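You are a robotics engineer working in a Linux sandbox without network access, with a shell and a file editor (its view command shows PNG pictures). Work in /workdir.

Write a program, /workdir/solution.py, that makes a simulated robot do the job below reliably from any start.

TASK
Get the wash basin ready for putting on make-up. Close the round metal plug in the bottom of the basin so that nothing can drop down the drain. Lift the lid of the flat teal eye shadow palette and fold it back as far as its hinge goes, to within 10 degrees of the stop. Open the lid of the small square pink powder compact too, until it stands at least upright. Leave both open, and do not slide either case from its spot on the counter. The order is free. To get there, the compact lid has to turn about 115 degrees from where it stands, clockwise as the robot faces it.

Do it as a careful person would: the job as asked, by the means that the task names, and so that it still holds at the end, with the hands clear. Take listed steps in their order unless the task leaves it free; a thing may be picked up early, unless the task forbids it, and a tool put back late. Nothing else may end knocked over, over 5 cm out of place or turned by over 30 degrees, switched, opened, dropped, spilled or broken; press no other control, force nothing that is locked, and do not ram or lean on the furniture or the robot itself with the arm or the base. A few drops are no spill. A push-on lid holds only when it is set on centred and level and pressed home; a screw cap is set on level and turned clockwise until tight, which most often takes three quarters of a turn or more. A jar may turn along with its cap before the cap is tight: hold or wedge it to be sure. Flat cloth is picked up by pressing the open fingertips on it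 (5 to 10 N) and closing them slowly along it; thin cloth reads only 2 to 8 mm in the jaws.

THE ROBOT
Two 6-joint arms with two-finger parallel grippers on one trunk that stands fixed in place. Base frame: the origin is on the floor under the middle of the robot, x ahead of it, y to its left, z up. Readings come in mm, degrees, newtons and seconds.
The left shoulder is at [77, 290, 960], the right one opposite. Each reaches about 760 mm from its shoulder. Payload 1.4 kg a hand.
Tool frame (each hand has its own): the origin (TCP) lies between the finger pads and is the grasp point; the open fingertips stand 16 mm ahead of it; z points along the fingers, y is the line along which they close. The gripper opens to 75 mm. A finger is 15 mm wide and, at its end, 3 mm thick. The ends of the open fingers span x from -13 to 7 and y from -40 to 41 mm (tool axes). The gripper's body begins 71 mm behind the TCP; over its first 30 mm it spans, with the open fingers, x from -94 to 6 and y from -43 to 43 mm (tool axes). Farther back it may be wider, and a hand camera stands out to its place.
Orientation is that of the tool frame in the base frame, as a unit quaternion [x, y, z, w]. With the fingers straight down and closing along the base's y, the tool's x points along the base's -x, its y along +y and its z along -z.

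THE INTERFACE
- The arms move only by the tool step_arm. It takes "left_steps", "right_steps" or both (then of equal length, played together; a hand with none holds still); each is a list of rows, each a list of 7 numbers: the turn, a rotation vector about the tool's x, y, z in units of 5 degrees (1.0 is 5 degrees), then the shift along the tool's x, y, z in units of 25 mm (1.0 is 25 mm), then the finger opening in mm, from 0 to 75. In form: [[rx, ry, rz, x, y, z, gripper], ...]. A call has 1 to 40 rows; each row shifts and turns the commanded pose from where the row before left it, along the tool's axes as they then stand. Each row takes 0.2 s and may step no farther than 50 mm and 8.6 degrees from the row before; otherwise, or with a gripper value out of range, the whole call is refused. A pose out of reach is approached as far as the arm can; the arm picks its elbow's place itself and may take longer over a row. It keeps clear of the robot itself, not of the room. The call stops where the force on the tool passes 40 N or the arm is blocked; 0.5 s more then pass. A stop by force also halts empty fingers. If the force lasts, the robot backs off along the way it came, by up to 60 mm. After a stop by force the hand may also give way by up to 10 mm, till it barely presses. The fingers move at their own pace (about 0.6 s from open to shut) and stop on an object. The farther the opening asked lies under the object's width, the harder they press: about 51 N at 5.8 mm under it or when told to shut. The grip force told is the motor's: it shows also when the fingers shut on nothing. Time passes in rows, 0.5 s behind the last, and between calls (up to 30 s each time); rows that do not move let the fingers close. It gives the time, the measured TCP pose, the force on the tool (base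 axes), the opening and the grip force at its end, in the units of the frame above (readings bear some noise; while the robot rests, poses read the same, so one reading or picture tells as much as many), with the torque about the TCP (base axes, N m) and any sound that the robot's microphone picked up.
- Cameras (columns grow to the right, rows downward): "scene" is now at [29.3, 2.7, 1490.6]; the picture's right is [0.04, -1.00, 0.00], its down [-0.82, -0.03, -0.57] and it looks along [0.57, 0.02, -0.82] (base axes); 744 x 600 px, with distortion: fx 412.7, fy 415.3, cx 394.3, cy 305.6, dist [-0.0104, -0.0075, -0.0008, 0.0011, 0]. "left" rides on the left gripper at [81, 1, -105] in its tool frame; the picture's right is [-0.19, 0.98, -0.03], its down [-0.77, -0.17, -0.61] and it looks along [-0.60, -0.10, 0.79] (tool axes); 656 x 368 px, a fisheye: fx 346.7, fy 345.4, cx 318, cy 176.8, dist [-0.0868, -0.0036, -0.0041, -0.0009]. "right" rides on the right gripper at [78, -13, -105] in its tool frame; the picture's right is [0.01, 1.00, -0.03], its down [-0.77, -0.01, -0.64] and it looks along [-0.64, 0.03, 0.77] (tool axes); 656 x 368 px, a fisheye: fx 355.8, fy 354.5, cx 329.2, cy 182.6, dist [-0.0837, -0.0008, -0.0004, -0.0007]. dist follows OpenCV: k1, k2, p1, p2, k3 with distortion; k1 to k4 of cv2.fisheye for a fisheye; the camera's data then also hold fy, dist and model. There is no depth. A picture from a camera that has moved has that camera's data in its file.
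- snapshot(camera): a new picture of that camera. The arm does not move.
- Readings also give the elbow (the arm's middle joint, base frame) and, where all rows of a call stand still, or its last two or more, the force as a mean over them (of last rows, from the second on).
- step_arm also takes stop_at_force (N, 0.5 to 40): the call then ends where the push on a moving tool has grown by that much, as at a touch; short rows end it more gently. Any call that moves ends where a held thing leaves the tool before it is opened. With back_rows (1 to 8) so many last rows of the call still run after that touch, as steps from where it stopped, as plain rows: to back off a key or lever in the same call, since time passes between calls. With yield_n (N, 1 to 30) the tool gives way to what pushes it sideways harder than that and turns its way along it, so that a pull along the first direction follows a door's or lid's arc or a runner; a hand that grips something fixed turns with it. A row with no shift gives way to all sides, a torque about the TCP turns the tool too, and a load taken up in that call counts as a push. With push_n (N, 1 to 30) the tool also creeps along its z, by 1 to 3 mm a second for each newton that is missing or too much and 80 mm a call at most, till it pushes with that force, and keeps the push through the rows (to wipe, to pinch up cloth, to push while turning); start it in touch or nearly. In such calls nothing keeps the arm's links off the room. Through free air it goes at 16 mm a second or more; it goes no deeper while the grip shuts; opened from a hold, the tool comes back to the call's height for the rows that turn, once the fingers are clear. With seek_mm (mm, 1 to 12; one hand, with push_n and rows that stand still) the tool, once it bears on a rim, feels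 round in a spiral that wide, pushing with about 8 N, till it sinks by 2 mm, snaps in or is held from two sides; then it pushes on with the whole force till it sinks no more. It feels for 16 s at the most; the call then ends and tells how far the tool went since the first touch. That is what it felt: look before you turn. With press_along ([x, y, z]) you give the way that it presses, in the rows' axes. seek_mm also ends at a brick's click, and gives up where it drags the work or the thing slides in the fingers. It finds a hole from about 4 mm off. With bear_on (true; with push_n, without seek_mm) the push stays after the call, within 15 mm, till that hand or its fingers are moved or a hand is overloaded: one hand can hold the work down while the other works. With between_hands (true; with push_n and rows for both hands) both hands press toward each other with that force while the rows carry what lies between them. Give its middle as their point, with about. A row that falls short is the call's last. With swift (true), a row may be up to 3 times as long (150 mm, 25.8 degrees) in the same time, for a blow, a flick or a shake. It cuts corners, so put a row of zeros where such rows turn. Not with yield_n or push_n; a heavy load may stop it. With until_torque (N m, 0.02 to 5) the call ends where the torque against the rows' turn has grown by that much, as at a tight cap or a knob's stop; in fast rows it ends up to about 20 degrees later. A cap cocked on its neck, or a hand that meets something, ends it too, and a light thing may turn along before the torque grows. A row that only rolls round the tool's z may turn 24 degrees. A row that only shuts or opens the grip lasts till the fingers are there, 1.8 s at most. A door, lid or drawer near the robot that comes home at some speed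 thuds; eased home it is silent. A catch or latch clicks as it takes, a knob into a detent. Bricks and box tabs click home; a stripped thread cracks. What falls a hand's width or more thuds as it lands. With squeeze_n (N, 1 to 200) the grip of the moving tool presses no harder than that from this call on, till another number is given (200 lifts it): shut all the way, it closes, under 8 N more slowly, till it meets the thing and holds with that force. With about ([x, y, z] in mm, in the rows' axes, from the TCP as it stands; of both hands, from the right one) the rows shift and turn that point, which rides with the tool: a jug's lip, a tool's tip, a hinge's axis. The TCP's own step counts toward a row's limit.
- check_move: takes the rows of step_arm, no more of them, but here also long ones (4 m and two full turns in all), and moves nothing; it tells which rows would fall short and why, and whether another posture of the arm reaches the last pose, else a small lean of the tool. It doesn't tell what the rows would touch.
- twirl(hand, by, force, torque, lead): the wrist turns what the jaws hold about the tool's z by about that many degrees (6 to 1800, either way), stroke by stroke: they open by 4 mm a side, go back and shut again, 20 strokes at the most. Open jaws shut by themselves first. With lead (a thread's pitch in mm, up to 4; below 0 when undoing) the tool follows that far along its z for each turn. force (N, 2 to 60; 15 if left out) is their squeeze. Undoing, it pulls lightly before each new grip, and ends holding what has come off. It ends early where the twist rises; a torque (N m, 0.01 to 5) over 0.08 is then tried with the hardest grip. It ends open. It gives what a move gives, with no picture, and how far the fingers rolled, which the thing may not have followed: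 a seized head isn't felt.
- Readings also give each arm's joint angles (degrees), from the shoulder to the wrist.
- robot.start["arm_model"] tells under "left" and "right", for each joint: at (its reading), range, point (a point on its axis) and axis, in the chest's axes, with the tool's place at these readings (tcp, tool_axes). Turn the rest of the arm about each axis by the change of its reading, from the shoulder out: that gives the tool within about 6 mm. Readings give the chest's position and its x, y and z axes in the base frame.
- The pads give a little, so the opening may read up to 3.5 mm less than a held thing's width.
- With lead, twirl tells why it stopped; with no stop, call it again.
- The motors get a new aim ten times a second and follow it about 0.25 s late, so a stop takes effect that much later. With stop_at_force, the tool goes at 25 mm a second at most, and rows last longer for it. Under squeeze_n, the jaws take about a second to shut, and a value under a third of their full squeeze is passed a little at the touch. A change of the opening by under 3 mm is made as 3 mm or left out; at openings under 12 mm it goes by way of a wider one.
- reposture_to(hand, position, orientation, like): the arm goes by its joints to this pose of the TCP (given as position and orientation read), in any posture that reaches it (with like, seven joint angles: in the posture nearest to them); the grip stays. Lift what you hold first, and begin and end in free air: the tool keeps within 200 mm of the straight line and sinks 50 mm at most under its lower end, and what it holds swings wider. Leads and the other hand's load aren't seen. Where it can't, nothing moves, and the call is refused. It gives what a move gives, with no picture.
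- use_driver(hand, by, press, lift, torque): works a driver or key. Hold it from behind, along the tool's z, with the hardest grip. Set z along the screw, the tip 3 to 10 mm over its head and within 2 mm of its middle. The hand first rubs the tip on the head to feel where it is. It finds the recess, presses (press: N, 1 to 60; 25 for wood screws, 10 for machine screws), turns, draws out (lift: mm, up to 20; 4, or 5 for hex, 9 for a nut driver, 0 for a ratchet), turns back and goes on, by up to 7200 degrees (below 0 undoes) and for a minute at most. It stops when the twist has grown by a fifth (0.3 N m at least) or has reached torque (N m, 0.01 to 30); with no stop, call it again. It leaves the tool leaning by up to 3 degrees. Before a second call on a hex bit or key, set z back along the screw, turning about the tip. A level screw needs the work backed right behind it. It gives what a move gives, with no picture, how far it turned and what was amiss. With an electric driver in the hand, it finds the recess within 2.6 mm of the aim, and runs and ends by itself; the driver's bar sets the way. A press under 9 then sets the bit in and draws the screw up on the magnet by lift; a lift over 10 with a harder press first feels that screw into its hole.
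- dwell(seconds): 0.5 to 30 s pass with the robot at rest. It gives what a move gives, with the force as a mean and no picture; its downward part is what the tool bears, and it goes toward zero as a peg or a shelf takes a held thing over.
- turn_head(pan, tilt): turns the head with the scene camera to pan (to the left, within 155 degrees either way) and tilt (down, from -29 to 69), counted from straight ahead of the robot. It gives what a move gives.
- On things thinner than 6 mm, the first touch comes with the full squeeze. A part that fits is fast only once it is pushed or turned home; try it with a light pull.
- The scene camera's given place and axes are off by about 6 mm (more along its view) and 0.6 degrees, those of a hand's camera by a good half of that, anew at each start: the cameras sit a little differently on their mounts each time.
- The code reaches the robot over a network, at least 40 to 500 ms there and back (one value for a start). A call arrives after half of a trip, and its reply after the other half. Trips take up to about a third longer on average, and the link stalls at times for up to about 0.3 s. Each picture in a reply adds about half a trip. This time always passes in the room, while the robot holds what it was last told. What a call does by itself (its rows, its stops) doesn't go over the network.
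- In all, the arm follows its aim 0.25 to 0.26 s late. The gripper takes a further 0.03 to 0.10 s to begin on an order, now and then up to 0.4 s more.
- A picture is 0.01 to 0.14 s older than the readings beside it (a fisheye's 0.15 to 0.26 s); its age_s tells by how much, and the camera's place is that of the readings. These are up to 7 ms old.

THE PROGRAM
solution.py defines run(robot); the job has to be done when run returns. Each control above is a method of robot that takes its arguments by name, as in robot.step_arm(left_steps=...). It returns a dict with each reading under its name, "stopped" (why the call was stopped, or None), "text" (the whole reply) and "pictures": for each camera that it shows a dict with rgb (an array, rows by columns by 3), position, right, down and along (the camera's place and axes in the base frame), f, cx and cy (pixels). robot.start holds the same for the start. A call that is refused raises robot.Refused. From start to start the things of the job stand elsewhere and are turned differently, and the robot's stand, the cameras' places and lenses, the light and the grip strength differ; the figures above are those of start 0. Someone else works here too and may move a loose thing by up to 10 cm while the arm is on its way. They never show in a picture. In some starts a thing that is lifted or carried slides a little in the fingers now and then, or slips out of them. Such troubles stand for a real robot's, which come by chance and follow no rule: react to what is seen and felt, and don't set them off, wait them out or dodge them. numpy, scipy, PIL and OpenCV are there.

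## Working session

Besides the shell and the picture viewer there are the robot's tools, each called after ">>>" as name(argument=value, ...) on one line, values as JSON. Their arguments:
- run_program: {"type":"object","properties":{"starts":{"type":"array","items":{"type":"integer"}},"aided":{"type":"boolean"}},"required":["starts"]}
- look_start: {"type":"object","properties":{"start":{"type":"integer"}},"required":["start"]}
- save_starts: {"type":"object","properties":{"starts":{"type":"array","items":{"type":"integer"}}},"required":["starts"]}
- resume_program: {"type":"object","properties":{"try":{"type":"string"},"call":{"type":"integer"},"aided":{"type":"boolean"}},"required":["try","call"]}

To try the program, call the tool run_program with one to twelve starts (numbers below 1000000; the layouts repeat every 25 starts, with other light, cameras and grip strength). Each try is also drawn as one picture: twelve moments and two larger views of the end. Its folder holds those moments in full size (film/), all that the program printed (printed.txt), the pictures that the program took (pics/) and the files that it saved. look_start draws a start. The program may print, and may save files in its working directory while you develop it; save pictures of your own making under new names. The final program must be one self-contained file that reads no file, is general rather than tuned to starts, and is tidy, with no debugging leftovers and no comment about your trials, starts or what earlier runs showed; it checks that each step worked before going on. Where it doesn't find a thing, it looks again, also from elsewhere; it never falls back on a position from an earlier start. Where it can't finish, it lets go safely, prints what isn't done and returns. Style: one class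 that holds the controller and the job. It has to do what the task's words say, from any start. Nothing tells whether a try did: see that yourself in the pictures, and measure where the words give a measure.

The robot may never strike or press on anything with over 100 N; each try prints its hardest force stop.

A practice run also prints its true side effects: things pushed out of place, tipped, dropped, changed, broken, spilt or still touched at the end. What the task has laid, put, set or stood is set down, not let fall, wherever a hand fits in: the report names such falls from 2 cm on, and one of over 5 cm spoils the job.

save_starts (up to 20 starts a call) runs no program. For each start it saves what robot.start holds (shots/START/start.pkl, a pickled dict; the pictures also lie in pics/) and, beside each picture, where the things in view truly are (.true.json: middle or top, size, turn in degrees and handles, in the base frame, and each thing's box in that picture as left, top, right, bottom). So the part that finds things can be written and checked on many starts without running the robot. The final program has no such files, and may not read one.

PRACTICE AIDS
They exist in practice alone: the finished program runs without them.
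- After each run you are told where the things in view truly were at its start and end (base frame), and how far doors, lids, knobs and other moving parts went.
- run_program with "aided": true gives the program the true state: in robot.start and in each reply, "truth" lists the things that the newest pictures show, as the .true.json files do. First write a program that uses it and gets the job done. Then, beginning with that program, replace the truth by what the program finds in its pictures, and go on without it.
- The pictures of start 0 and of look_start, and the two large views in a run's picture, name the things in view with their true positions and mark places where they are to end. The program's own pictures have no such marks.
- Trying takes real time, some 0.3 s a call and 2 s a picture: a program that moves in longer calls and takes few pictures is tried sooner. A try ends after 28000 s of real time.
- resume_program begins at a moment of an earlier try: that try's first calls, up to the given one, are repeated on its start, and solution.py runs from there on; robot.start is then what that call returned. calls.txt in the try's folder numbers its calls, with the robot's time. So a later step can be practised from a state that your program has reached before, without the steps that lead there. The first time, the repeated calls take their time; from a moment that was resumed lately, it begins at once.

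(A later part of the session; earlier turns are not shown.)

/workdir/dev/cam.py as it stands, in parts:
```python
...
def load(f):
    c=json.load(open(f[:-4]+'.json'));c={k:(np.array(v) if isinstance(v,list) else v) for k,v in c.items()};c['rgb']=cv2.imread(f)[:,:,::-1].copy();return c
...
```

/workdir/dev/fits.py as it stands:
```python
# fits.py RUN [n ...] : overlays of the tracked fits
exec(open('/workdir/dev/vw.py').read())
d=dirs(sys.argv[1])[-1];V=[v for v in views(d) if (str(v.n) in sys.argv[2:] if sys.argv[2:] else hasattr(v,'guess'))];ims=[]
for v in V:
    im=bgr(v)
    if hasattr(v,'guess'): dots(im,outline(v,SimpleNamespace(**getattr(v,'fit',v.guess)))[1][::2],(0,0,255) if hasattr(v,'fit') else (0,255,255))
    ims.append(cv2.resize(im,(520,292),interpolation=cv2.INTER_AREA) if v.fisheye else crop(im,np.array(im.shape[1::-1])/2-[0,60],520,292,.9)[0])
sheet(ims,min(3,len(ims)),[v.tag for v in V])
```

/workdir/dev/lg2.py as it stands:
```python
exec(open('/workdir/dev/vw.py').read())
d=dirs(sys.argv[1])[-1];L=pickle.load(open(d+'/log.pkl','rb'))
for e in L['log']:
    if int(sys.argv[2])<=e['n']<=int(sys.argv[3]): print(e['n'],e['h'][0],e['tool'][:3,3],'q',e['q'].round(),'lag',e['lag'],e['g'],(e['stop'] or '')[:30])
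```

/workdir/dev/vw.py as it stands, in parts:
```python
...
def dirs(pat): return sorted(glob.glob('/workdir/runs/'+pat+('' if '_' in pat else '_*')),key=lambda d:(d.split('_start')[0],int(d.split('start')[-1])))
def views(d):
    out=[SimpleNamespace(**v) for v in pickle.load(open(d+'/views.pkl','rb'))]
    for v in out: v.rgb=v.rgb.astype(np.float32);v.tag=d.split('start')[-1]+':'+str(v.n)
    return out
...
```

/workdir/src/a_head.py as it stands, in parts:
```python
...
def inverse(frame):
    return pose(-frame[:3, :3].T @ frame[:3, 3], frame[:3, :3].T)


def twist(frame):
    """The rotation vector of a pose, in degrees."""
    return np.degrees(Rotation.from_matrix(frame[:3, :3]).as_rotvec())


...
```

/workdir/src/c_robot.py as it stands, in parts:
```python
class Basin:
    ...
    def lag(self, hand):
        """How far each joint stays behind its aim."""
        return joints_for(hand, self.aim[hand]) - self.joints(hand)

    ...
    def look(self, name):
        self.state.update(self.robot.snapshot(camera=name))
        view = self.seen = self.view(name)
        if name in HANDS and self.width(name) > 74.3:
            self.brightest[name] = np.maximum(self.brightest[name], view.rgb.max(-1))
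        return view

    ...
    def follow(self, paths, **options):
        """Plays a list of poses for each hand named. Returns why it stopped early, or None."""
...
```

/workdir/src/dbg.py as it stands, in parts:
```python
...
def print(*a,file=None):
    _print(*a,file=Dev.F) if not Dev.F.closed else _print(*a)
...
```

```bash
cd /workdir; dev/tr 063 all
```

```text
== runs/063_start8 392 707.2 s step_arm
MARK compact 31 59.7
35 r sup 0.89 k1.047 L0 [-16.1  33.9  97.7] y [ 48  28 -13] 74.9 -0.0
38 r sup 0.84 k1.047 L0 [-44.4  24.5  98.5] y [ 19  52 -16] 74.9 -0.0
41 l sup 0.98 k1.047 L0 [ 52.6  -9.6 103.2] y [-7 39 42] 74.9 -0.0
TAKE compact left [0.  2.1 6.4] [-64.3   0.  -76.6] score 21
44 l sup 0.99 k1.047 L0 [48.5 -9.8 74.1] y [-1 57  0] 74.9 -0.0
46 l sup 0.99 k1.047 L0 [18.7  0.8 49.2] y [ 0 57  0] 74.9 -0.0
49 l sup 0.99 k1.047 L0 [ 0.8  3.8 37.9] y [ 0 57  0] 74.9 -0.0
53 l sup 0.64 k1.047 L0 [-1.   2.9  7.8] y [-1 57 -1] 74.9 -0.0
56 l sup 0.58 k1.020 L0 [-4.8  1.4  4.2] y [ 0 57 -1] 59.5 -0.0
MARK up58 58 110.7
SETTING (0, -40, 1) 119 21
60 l sup 0.60 k1.020 L0 [-5.   2.3  4.1] y [ 2 57  0] 59.5 -0.0
61 TEXT stopped in row 3 (left hand): the force on the tool passed its limit at 40 N (the readings are from after the stop); the commanded pose is now the mea
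Trying again, as the left arm was stopped on its way: stopped in row 3 (left hand): the force on the tool passed its limit at 40 N (the readings are from after the stop); the commanded pose is now the
63 l sup 0.60 k1.020 L0 [-4.9  2.3  4.5] y [ 2 57  1] 58.4 -0.0
65 l sup 0.68 k1.020 L0 [-5.3  1.7  4.7] y [ 1 57  1] 58.4 -0.0
TAKE compact right [20.  -0.1  6.5] [-34.2   4.9  93.8] score 0
68 r sup 0.84 k1.020 L0 [-23.2 -12.8 -56.4] y [ 0 57 -1] 74.9 -0.0
70 r sup 0.81 k1.020 L0 [ 14.7   2.3 -35.1] y [ 1 57 -1] 74.9 -0.0
72 r sup 0.80 k1.020 L0 [ 20.6   0.5 -13.9] y [ 1 57 -2] 74.9 -0.0
74 r sup 0.82 k1.020 L0 [21.6 -0.7  7.6] y [ 0 57 -3] 74.9 -0.0
77 r sup 0.82 k1.020 L0 [21.6  0.3  8.3] y [ 1 57 -3] 56.0 0.0
80 r sup 0.96 k1.020 L0 [21.7  0.2  7.8] y [ 1 57 -4] 56.0 0.0
83 r sup 0.97 k1.020 L0 [21.7  0.2  7.4] y [ 1 57 -4] 56.0 0.0
TAKE compact left [ 0.   1.9 13.6] [-34.2   4.9 -93.8] score 0
86 l sup 0.95 k1.020 L0 [14.4 10.7 78.7] y [-1 57 -4] 74.5 -0.0
88 l sup 0.95 k1.020 L0 [ -5.2 -12.   51.3] y [-2 56  9] 74.5 -0.0
92 l sup 0.96 k1.020 L0 [-2.6 -5.1 37.7] y [-2 57  4] 74.5 -0.0
96 l sup 0.98 k1.020 L0 [-3.4 -3.3 15.4] y [-1 57  2] 74.5 -0.0
99 l sup 0.95 k1.020 L0 [-3.3  1.8 15.2] y [ 0 57 -1] 58.4 0.0
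103 r sup 0.89 k1.020 L52 [21.7  0.2  7.4] y [ 1 57 -3] 56.0 59.0
106 r sup 0.91 k1.020 L47 [21.8  0.4  7.4] y [ 1 57 -4] 56.0 59.1
TAKE compact left [ 0.  -6.1 45.6] [-64.3 -47.6 -60. ] score 0
109 l sup 0.68 k1.020 L58 [96.7 19.9 70.6] y [ -2  42 -39] 74.9 59.1
111 l sup 0.69 k1.020 L59 [40.4 -7.6 51.8] y [  0  45 -35] 39.9 59.1
115 l sup 0.67 k1.020 L59 [27.3 -5.1 54.8] y [ -2  44 -36] 39.9 59.1
119 l sup 0.68 k1.020 L59 [ -1.2 -12.7  47.3] y [ -1  45 -35] 39.9 59.2
122 l sup 0.71 k1.020 L51 [-0.7 -7.3 45. ] y [ -1  44 -36] 5.2 51.5
MARK down126 126 231.7
128 l sup 0.82 k1.020 L116 [ -2.1 -49.1  44.9] y [ 0 52 25] 5.2 115.0
136 l sup 0.86 k1.020 L115 [ 47.  -74.5  87.9] y [-4 51 25] 40.2 115.0
DOWN compact 119 lid 115 true 115.0 off [ 3. -4.  0.] sighting would [ 2.1 -2.1 -0.7] yaw 0.4
138 s sup 0.59 k1.047 L114 [11.3  0.6  8.6] y [-1 57  0] False 115.0
TAKE compact left [  0.  -49.5  48.2] [-70.7  29.5 -64.3] score 20
141 l sup 0.74 k1.047 L115 [ 93.4 -73.6  42.4] y [-2 52 23] 74.9 115.0
143 l sup 0.80 k1.047 L115 [ 49.3 -51.3  54.3] y [ 0 52 24] 39.9 115.0
146 l sup 0.80 k1.047 L115 [ 23.7 -50.8  50.5] y [ 0 52 24] 39.9 115.0
148 l sup 0.82 k1.047 L115 [ -3.4 -48.8  48.5] y [ 0 52 25] 39.9 115.0
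151 l sup 0.83 k1.047 L117 [ -5.4 -51.2  47.1] y [ 0 52 25] 5.2 115.0
MARK down153 153 280.8
155 l sup 0.82 k1.047 L117 [ -6.5 -50.9  46.6] y [ 0 52 25] 5.2 115.0
164 l sup 0.91 k1.047 L115 [ 46.7 -71.6  91.6] y [-2 52 24] 40.2 115.0
DOWN compact 116.6723482499203 lid 115 true 115.0 off [-6. -1.  0.] sighting would [-3.   3.7 -7. ] yaw 0.8
166 s sup 0.55 k1.047 L115 [-2.7 -6.4  0. ] y [ 0 57  0] False 115.0
MARK palette 169 308.1
173 l sup 0.77 k0.944 L0 [-57.8 -53.3 120.4] y [ 48 -19  24] 74.9 -0.0
175 l sup 0.82 k0.944 L0 [14.9 22.  46.7] y [-30  36  33] 74.9 -0.0
TAKE palette left [36.   0.   4.5] [-64.3   0.  -76.6] score 15
178 l sup 1.00 k0.944 L0 [59.8  6.7 47.3] y [-6 57  6] 74.9 -0.0
180 l sup 0.99 k0.944 L0 [56.7 -6.6 49.9] y [ 0 57  9] 74.9 -0.0
184 l sup 0.99 k0.944 L0 [37.2 -1.7 36.4] y [ 0 56 10] 74.9 -0.0
186 l sup 0.85 k0.944 L0 [35.6 -1.  22.2] y [ 0 56 10] 74.9 -0.0
190 l sup 0.81 k0.944 L0 [34.2  3.  22.8] y [ 0 56 10] 74.9 -0.0
192 l sup 0.60 k0.944 L0 [35.2  4.6 15.1] y [ 1 57  1] 74.9 -0.0
195 l sup 0.45 k0.944 L0 [35.3  1.5  2.9] y [ 1 57 -1] 74.9 -0.0
198 l sup 0.47 k0.941 L0 [36.2 -0.1  3.3] y [ 1 57 -1] 65.1 0.0
MARK up200 200 352.5
SETTING (0, -55, 1) 119 20
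202 l sup 0.53 k0.941 L0 [36.3 -0.   3.3] y [ 1 57 -1] 65.1 -0.0
Trying again, as the hands find no place to meet.
204 l sup 0.53 k0.941 L0 [36.1 -0.   3.2] y [ 1 57 -1] 65.1 -0.0
206 l sup 0.53 k0.941 L0 [35.9 -0.4  3.4] y [ 1 57  0] 65.1 -0.0
TAKE palette right [ 0.  -0.1  9.2] [ 0.   5.2 99.9] score 0
209 r sup 0.97 k0.941 L0 [-65.9 -14.2 -66.2] y [ 0 57 -8] 74.5 -0.0
211 r sup 0.97 k0.941 L0 [-12.2  -5.3 -35.6] y [  0  56 -11] 74.5 -0.0
213 r sup 0.93 k0.941 L0 [  1.8  -0.7 -15.7] y [  1  56 -10] 74.5 -0.0
217 r sup 0.87 k0.941 L0 [ 3.4  2.1 -0.1] y [ 1 57 -9] 74.5 -0.0
220 r sup 0.88 k0.941 L0 [ 1.3  3.1 -0.7] y [  0  56 -10] 74.5 -0.0
224 r sup 0.86 k0.941 L0 [-3.   4.2  5.6] y [-1 57 -2] 74.9 -0.0
228 r sup 0.88 k0.941 L0 [1.5 4.  9.3] y [ 1 57 -4] 74.5 -0.0
231 r sup 0.84 k0.941 L0 [0.6 0.1 9.5] y [ 0 57 -3] 65.5 -0.0
234 r sup 0.85 k0.941 L0 [0.6 0.1 9.5] y [ 0 57 -3] 65.5 -0.0
237 r sup 0.81 k0.941 L0 [1.4 0.6 9.2] y [ 0 57 -3] 65.5 -0.0
TAKE palette left [-22.   -0.1   9.7] [  0.    5.2 -99.9] score 0
240 l sup 0.88 k0.941 L0 [-30.8 -19.3  93.2] y [ 0 56 12] 74.9 -0.0
242 l sup 0.78 k0.941 L0 [-41.7  -3.9  54.6] y [-4 56 11] 74.9 -0.0
246 l sup 0.71 k0.941 L0 [-42.    7.4  37.8] y [-5 56 12] 74.9 -0.0
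250 l sup 0.85 k0.941 L0 [-39.1   3.7  23.9] y [-4 56 12] 74.9 -0.0
254 l sup 0.88 k0.941 L0 [-39.    3.3  22.3] y [-5 56 13] 74.9 -0.0
258 l sup 0.91 k0.941 L0 [-39.4   4.3  16.9] y [-5 57  4] 74.9 -0.0
262 l sup 0.93 k0.941 L0 [-34.5   4.6   9.6] y [-4 57  3] 74.9 -0.0
265 l sup 0.90 k0.941 L0 [-34.1   0.6   9. ] y [-4 57  4] 66.1 -0.0
269 r sup 0.66 k0.941 L61 [2.4 0.2 8.8] y [ 0 57 -1] 65.1 65.5
272 r sup 0.70 k0.941 L20 [-0.8 -0.5  3.1] y [-2 57 -4] 65.1 65.4
TAKE palette left [-22.   -3.1  24.5] [-34.2  41.8 -84.2] score 0
275 l sup 1.00 k0.941 L56 [  4.  -28.1  94.7] y [ 5 53 22] 74.9 65.4
277 l sup 0.99 k0.941 L55 [-28.4 -32.5  65. ] y [-2 48 31] 74.9 65.4
281 l sup 0.81 k0.941 L55 [-36.3 -23.6  51.5] y [-2 48 32] 74.9 65.4
285 l sup 0.67 k0.941 L54 [-34.7 -13.3  36.1] y [-3 48 32] 74.9 65.4
289 l sup 0.67 k0.941 L54 [-34.8  -9.   39.5] y [-2 48 32] 74.9 65.3
293 l sup 0.77 k0.941 L56 [-37.7  -5.2  29.2] y [-2 52 24] 74.9 65.3
297 l sup 0.72 k0.941 L59 [-32.2 -10.   25.4] y [-2 52 25] 74.9 65.3
Trying again, as the left hand has missed the palette.
301 r sup 0.71 k0.941 L3 [ 0.4 -0.   7.7] y [ 0 57 -1] 65.1 71.8
304 r sup 0.67 k0.941 L-2 [ 1.4  0.2 10. ] y [ 1 57 -2] 65.1 71.8
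TAKE palette left [22.  -0.1  9.1] [  0.    3.6 -99.9] score 0
307 l sup 0.90 k0.941 L-3 [-45.3 -11.3 123.3] y [ 0 57  3] 74.9 92.7
309 l sup 0.95 k0.941 L-5 [-14.8 -11.2  48. ] y [-4 57  8] 74.5 93.2
313 l sup 0.85 k0.941 L-4 [ 3.3 -8.3 36. ] y [-4 56  8] 74.5 92.1
317 l sup 0.88 k0.941 L-6 [17.5 -8.2 26.4] y [-3 57  9] 74.5 98.4
321 l sup 0.79 k0.941 L-8 [20.3 -5.4 23. ] y [-2 57  8] 74.9 100.9
325 l sup 0.68 k0.941 L-14 [21.  -5.5 14.3] y [-8 57  2] 74.9 96.8
329 l sup 0.73 k0.941 L-15 [21.6 -4.4 16.3] y [-3 57  1] 74.9 97.7
Trying again, as the left hand has missed the palette.
333 r sup 0.86 k0.941 L-3 [ 1.4 -0.4  7.8] y [ 0 57  0] 65.1 6.8
336 r sup 0.96 k0.941 L-3 [ 1.5 -0.3  7.1] y [-1 57  0] 65.1 4.0
TAKE palette left [-22.   -0.2  10. ] [-34.2   0.6 -94. ] score 0
339 l sup 0.97 k0.941 L5 [-24.6  -2.2  87.5] y [ 0 57  6] 74.9 4.1
341 l sup 1.00 k0.941 L3 [-28.9  -9.8  50.1] y [-2 57  7] 74.9 4.1
345 l sup 0.94 k0.941 L3 [-25.9  -2.4  36.7] y [-1 57  7] 74.9 4.1
349 l sup 1.00 k0.941 L2 [-24.9  -2.1  21. ] y [-1 57  8] 74.9 4.1
353 l sup 0.93 k0.941 L3 [-25.5   2.7  19.2] y [-1 57  7] 74.9 4.1
357 l sup 0.92 k0.941 L1 [-24.5   4.3   9.3] y [-1 57  1] 74.9 4.1
359 l sup 0.92 k0.941 L4 [-21.2   1.2  11.4] y [ 0 57 -1] 74.9 4.1
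362 l sup 0.93 k0.941 L4 [-22.5   1.2  12.1] y [ 0 57 -1] 67.5 4.2
366 r sup 0.79 k0.941 L55 [ 1.4 -0.1  7.9] y [-1 57  0] 65.1 66.8
369 r sup 0.81 k0.941 L42 [ 1.4 -0.2  7.1] y [-1 57  0] 65.1 66.9
TAKE palette left [ 0.  -0.1 45.2] [-81.9 -42.6 -38.4] score 0
372 l sup 0.74 k0.941 L67 [134.6  10.4  28. ] y [  9 -34  45] 74.9 66.9
374 l sup 0.65 k0.941 L76 [ 80.1 -10.9  35. ] y [ 10 -38  41] 39.9 73.8
378 l sup 0.47 k0.941 L82 [ 71.9 -23.6  43.2] y [  6 -40  41] 39.9 82.2
Trying again, as the left camera has lost the palette.
385 r sup 0.65 k0.941 L46 [ 2.3 -0.7  7.1] y [ 0 57  0] 64.8 60.8
Trying again, as the hands find no place to meet.
387 r sup 0.86 k0.941 L61 [ 3.6 -0.1  9.2] y [ 0 57  1] 64.8 60.8
Trying again, as the hands find no place to meet.
Not done: opening the palette, as the hands don't get the lid open.
390 TEXT heard: thud
```

```bash
cd /workdir; python dev/lg2.py 063 56 64; python dev/lg2.py 063 241 250;  python dev/fits.py 063 60 63 138 246 269 272 275 372 378
```

```text
57 l [ 428.1 -172.4  825. ] q [53. 57. 62. 23. 98. 10.] lag [-0.  -0.5 -1.1  2.4  0.4 -0.2] 59.5 
58 l [ 427.1 -171.7  827.8] q [53. 56. 62. 24. 97. 10.] lag [ 0.2 -6.5 -2.   9.1  0.7  0.1] 59.5 
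59 r [ 352.4 -178.9 1355.4] q [ 12. -32.  97.  11.  71.  -0.] lag [-0.5 -0.1  0.1 -1.1 -0.5  0.5] 74.9 
61 l [ 443.  -173.7  845.2] q [52. 55. 62. 22. 98. 10.] lag [-0.  0. -0. -0. -0.  0.] 58.4 stopped in row 3 (left hand): 
62 r [ 352.4 -178.7 1355.1] q [ 13. -32.  97.  11.  71.  -0.] lag [-0.6 -0.1  0.1 -1.1 -0.6  0.5] 74.9 
64 l [ 381.    90.1 1096.9] q [10.  9. 90. 57. 38. 54.] lag [-1.3 -3.4  3.4 -3.2 -2.8  0.7] 58.4 
241 l [ 329.2  130.6 1042.1] q [  2. -18. 148. -31.  22.  28.] lag [  0.1   1.1   3.4 -11.6   0.6   4.4] 74.9 
243 l [ 340.2  116.  1034.4] q [  5. -15. 148. -33.  27.  30.] lag [ 0.1  0.4  2.  -9.4  0.3  3.6] 74.9 
244 l [ 340.2  116.1 1044.9] q [  5. -16. 147. -33.  27.  30.] lag [ 0.   1.2  2.1 -9.7  0.2  3.6] 74.9 
245 l [ 342.4  115.  1037.9] q [  5. -15. 147. -34.  27.  30.] lag [-0.2  0.5  2.2 -9.4  0.   3.5] 74.9 
247 l [ 344.8  102.2 1036.1] q [  8. -13. 147. -35.  30.  31.] lag [ 0.3 -0.2  1.5 -8.9  1.   3.2] 74.9 
248 l [ 345.5   99.  1051.5] q [  9. -15. 146. -36.  31.  32.] lag [ 0.   0.9  1.8 -8.4  0.6  2.7] 74.9 
249 l [ 348.4   98.  1044. ] q [  9. -14. 146. -36.  32.  31.] lag [-0.2  0.6  2.2 -8.7  0.4  2.8] 74.9 
```

View /workdir/dev/t.png

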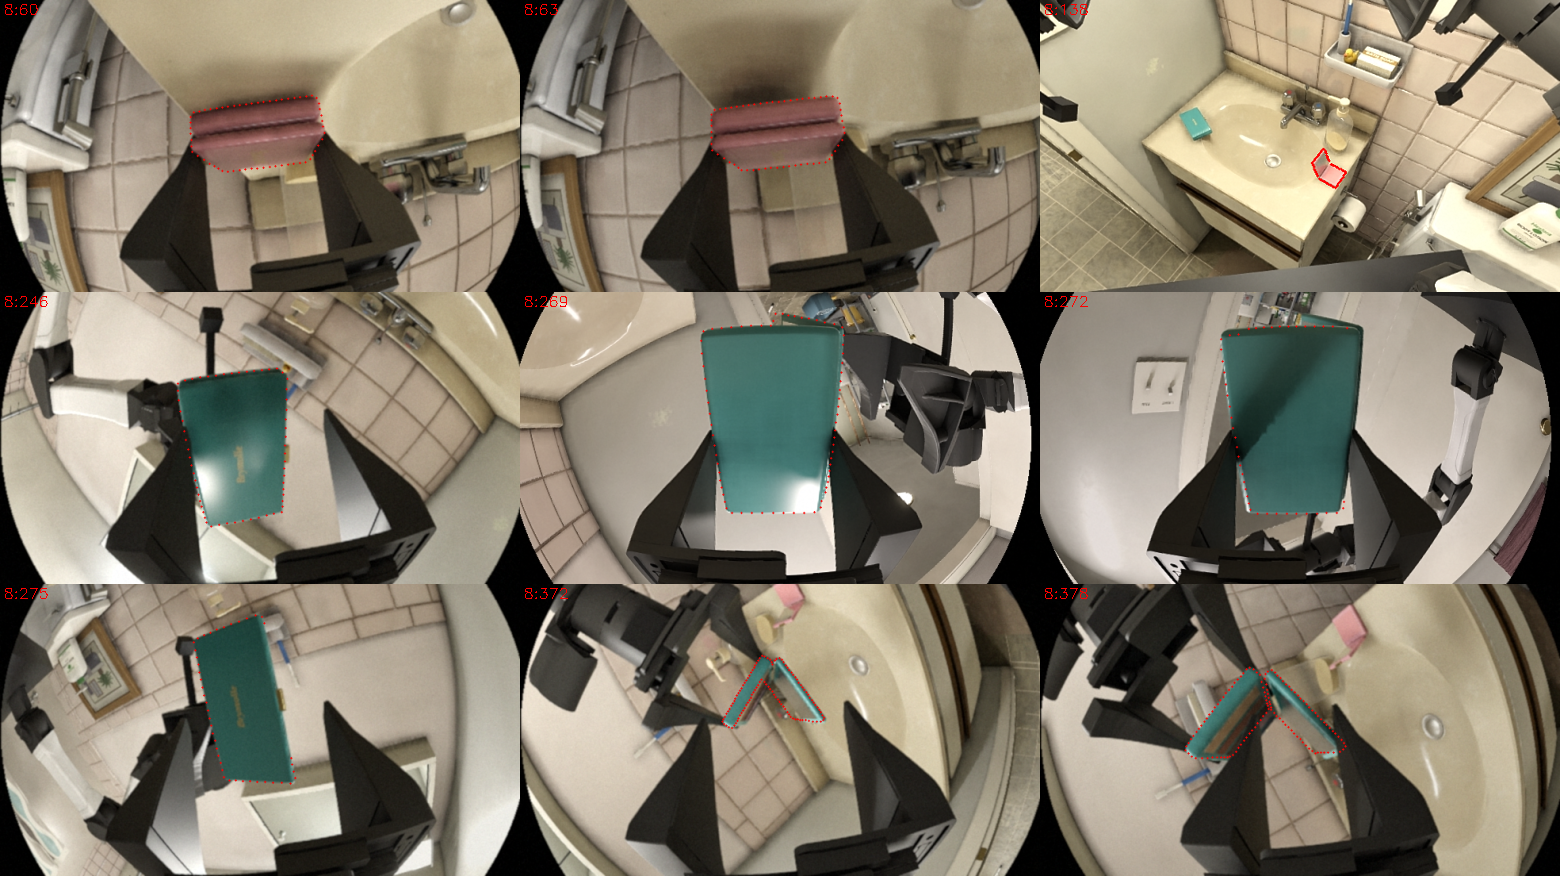

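```bash
cd /workdir; grep -m1 '^Trying' runs/063_start8/track.txt; sed -n 56,66p runs/063_start8/calls.txt; python - <<'E'
exec(open('/workdir/dev/vw.py').read())
d=dirs('063')[0]
for v in views(d):
    if 55<v.n<66: print(v.n,v.tools['left'][:3,3],v.truth['clid']['centre'],v.truth['clid']['n'])
L=pickle.load(open(d+'/log.pkl','rb'))
for e in L['log']:
    if 50<=e['n']<=82 and e['h']=='left': print(e['n'],e['aim'][:3,3],e['tool'][:3,3],twist(e['aim']@inverse(e['tool'])),e['lag'])
E
```

```text
Trying again, as the left arm was stopped on its way: stopped in row 3 (left hand): the force on the tool passed its limit at 40 N (the readings are from after the stop); the commanded pose is now the measured one.
56 106.3 s snapshot
57 108.8 s step_arm
58 110.7 s step_arm
59 111.8 s step_arm
60 112.0 s snapshot
61 113.9 s step_arm
62 115.1 s step_arm
63 115.3 s snapshot
64 119.7 s step_arm
65 119.9 s snapshot
66 125.6 s step_arm
56 [ 428.4 -172.3  824.2] [431.0, -172.0, 819.0] 56
60 [ 427.1 -171.7  827.6] [431.0, -172.0, 819.0] 60
63 [ 437.3 -172.3  842.1] [442.0, -171.0, 836.0] 63
65 [ 381.    90.1 1096.9] [381.0, 88.0, 1092.0] 65
50 [ 428.2 -170.2  821.2] [ 428.4 -171.8  826.5] [ 0.3 -0.2  0.1] [ 0.   0.1  0.9 -1.   0.3 -0.2]
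51 [ 428.1 -169.2  819.4] [ 428.6 -171.6  826.5] [ 0.5 -0.2  0.2] [ 0.1  0.1  1.3 -1.2  0.5 -0.2]
52 [ 427.8 -168.4  817.6] [ 428.7 -171.4  826.4] [ 0.8 -0.2  0.3] [ 0.1  0.4  1.1 -1.   0.7 -0.1]
54 [ 427.8 -168.4  817.6] [ 428.4 -172.2  824.2] [0.9 0.3 0.1] [-0.1  0.4  0.4  0.1  0.4 -0.1]
55 [ 427.8 -168.4  817.6] [ 428.4 -172.3  824.2] [1.  0.2 0.2] [-0.   0.4  0.4  0.1  0.4 -0.1]
57 [ 428.5 -169.3  832.8] [ 428.1 -172.4  825. ] [0.9 0.1 0.2] [-0.  -0.5 -1.1  2.4  0.4 -0.2]
58 [ 419.  -161.3  888.4] [ 427.1 -171.7  827.8] [ 0.6 -0.2  0.4] [ 0.2 -6.5 -2.   9.1  0.7  0.1]
61 [ 443.  -173.7  845.2] [ 443.  -173.7  845.2] [0. 0. 0.] [-0.  0. -0. -0. -0.  0.]
64 [ 374.5   95.2 1107.9] [ 381.    90.1 1096.9] [-3.1 -2.1  0.5] [-1.3 -3.4  3.4 -3.2 -2.8  0.7]
78 [ 374.5   95.2 1107.9] [ 380.7   89.8 1096.4] [-3.2 -2.2  0.5] [-1.4 -3.4  3.4 -3.3 -2.9  0.7]
79 [ 367.3  155.6 1142.5] [ 368.8  150.1 1138.2] [-2.4 -2.6  0.3] [-1.6 -1.8  2.5 -2.2 -2.7 -1.3]
81 [ 352.   179.8 1358.9] [ 365.2  168.3 1355.8] [-1.8 -3.3  0.8] [-2.1 -4.6  5.4 -4.9 -1.   1.3]
```

```bash
cd /workdir; python - <<'E'
import pickle
L=pickle.load(open('runs/063_start8/log.pkl','rb'))['log']
a=[e for e in L if e['n']==58][0]['aim']
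open('dev/j7.py','w').write('''
def job(b):
    b.aim['left']=np.array(%r)
    print(b.robot.start['text'])
    b.look('scene')
    for i in range(2):
        b.opening['left']=0;b.follow({'left':[b.aim['left']]*5});print(b.state['left_position'],b.state['left_contact_force'],b.state['left_torque'],b.lag('left'))
'''%a.tolist())
E
sed -i 's/^        self.brightest = .*/        self.brightest = dict.fromkeys(HANDS, 0)\n        for hand in HANDS:\n            self.look(hand)/' src/c_robot.py; sed -n 1,22p src/c_robot.py; src/mk j7
```

```text
class Basin:
    """The controller and the job."""

    def __init__(self, robot):
        self.robot = robot
        self.state = dict(robot.start)
        self.aim = {hand: self.tool(hand) for hand in HANDS}
        self.opening = {hand: 75.0 for hand in HANDS}
        self.way = {hand: np.zeros(6) for hand in HANDS}
        self.mount = {}
        self.held = {}
        self.brightest = dict.fromkeys(HANDS, 0)
        for hand in HANDS:
            self.look(hand)
        self.seen = self.room = None
        self.bottle_front = 20
        self.homes = {}
        self.exits = {}
        self.chance = np.random.default_rng(0)

    # ---- readings
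```

>>> resume_program(try="063_start8", call=58, aided=true)

```text
start 8: the program ran to its end; ended at 115 s after 5 calls; force stops 0; side effects: basin is still touched; compact/lid is still touched; picture: runs/064_start8/film.png
truly, at the start (base frame, mm): basin stopper middle [593.0, -1.0, 706.0], slid to 14.0 (shut 0.0, open 14.0); compact lid middle [683.0, 240.0, 819.0], turned to -0.0 degrees (shut 0.0, open 115.0); compact lid middle [432.0, -170.0, 819.0], turned to -0.0 degrees (shut 0.0, open 115.0); powder compact middle [432.0, -170.0, 809.0], turned -41.0 degrees; soap pump middle [557.0, -199.0, 977.0], slid to -0.0 (shut 0.0, open 12.0); soap bottle middle [553.0, -205.0, 880.0], turned -156.0 degrees; tip-out tray middle [460.0, 156.0, 670.0], turned to -0.0 degrees (shut 0.0, open 40.0); bath soap box middle [589.0, -280.0, 1060.0], turned -129.0 degrees; small rubber duck middle [623.0, -221.0, 1063.0], turned -159.0 degrees; eye shadow palette middle [682.0, 240.0, 810.0], turned 26.0 degrees; toothbrush middle [669.0, -212.0, 1135.0], turned -39.0 degrees
truly, at the end (base frame, mm): basin stopper middle [593.0, -1.0, 692.0], slid to -0.0 (shut 0.0, open 14.0); compact lid middle [683.0, 240.0, 819.0], turned to -0.0 degrees (shut 0.0, open 115.0); compact lid middle [431.0, -172.0, 819.0], turned to -0.0 degrees (shut 0.0, open 115.0); powder compact middle [431.0, -172.0, 809.0], turned -41.0 degrees; soap bottle middle [553.0, -205.0, 880.0], turned -156.0 degrees; soap pump middle [557.0, -199.0, 977.0], slid to -0.0 (shut 0.0, open 12.0); cold basin tap middle [661.0, -162.0, 852.0], turned to 0.0 degrees (shut 0.0, open 120.0); drain lift rod middle [709.0, -129.0, 895.0], slid to 20.0 (shut 0.0, open 20.0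); toilet roll middle [420.0, -273.0, 538.0], turned 141.0 degrees; bath soap box middle [589.0, -280.0, 1060.0], turned -129.0 degrees; small rubber duck middle [623.0, -221.0, 1063.0], turned -159.0 degrees; sprayer trigger middle [337.0, -446.0, 690.0], turned to -0.0 degrees (shut 0.0, open 9.0); hot basin tap middle [730.0, -76.0, 852.0], turned to 0.0 degrees (shut 0.0, open 120.0); bidet sprayer middle [370.0, -460.0, 670.0], turned 141.0 degrees; tip-out tray middle [460.0, 156.0, 670.0], turned to -0.0 degrees (shut 0.0, open 40.0); toothbrush middle [669.0, -212.0, 1135.0], turned -39.0 degrees
truly, parts that move: basin stopper slides from 0 (shut) to 14 (open) mm: 14 at the start, -0 to 14 on the way, -0 at the end; compact lid turns from 0 (shut) to 115 (open) degrees: -0 at the start, -0 to -0 on the way, -0 at the end; compact lid turns from 0 (shut) to 115 (open) degrees: -0 at the start, -0 to -0 on the way, -0 at the end; soap pump slides from 0 (shut) to 12 (open) mm: -0 at the start, -0 to -0 on the way, -0 at the end; tip-out tray turns from 0 (shut) to 40 (open) degrees: -0 at the start, -0 to -0 on the way, -0 at the end; bathroom light switch turns from 0 (shut) to 50 (open) degrees: 50 at the start, 50 to 50 on the way, 50 at the end; fan switch turns from 0 (shut) to 50 (open) degrees: -0 at the start, -0 to -0 on the way, -0 at the end; vanity door turns from 0 (shut) to 100 (open) degrees: 0 at the start, 0 to 0 on the way, 0 at the end
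```

```bash
cd /workdir; dev/tr 064 all | grep -v right_; ls runs/064*/pics
```

```text
== runs/064_start8 63 115.1 s step_arm
time_s: 110.7
left_position: [427.1, -171.8, 827.8]
left_orientation: [0.329, 0.884, -0.119, 0.309]
left_contact_force: [10.1, -12.9, -18.9]
left_torque: [0.1, -0.17, -0.16]
left_gripper_width: 59.5
left_finger_force: 50.8
left_joint angles: [53.5, 56.2, 0.0, 62.1, 23.5, 97.5, 10.1]
left_elbow: [202.9, 108.0, 1107.0]
left joints allow a turn about the tool's z of: [130.0, -110.0]
chest position: [0.4, -0.4, 959.9]
chest axes: [[1.0, 0.0, -0.0005], [0.0, 1.0, 0.0004], [0.0005, -0.0004, 1.0]]
head pan, tilt: [-7.0, 61.4]
[427.1, -171.8, 827.6] [10.7, -13.5, -19.0] [0.06, -0.33, -0.03] [ 0.2 -6.6 -2.1  9.1  0.7  0.1]
[427.1, -171.8, 827.6] [10.2, -12.6, -19.8] [0.08, -0.35, 0.0] [ 0.2 -6.6 -2.1  9.1  0.7  0.1]
077_left.json
077_left.png
078_right.json
078_right.png
079_scene.json
079_scene.png
```

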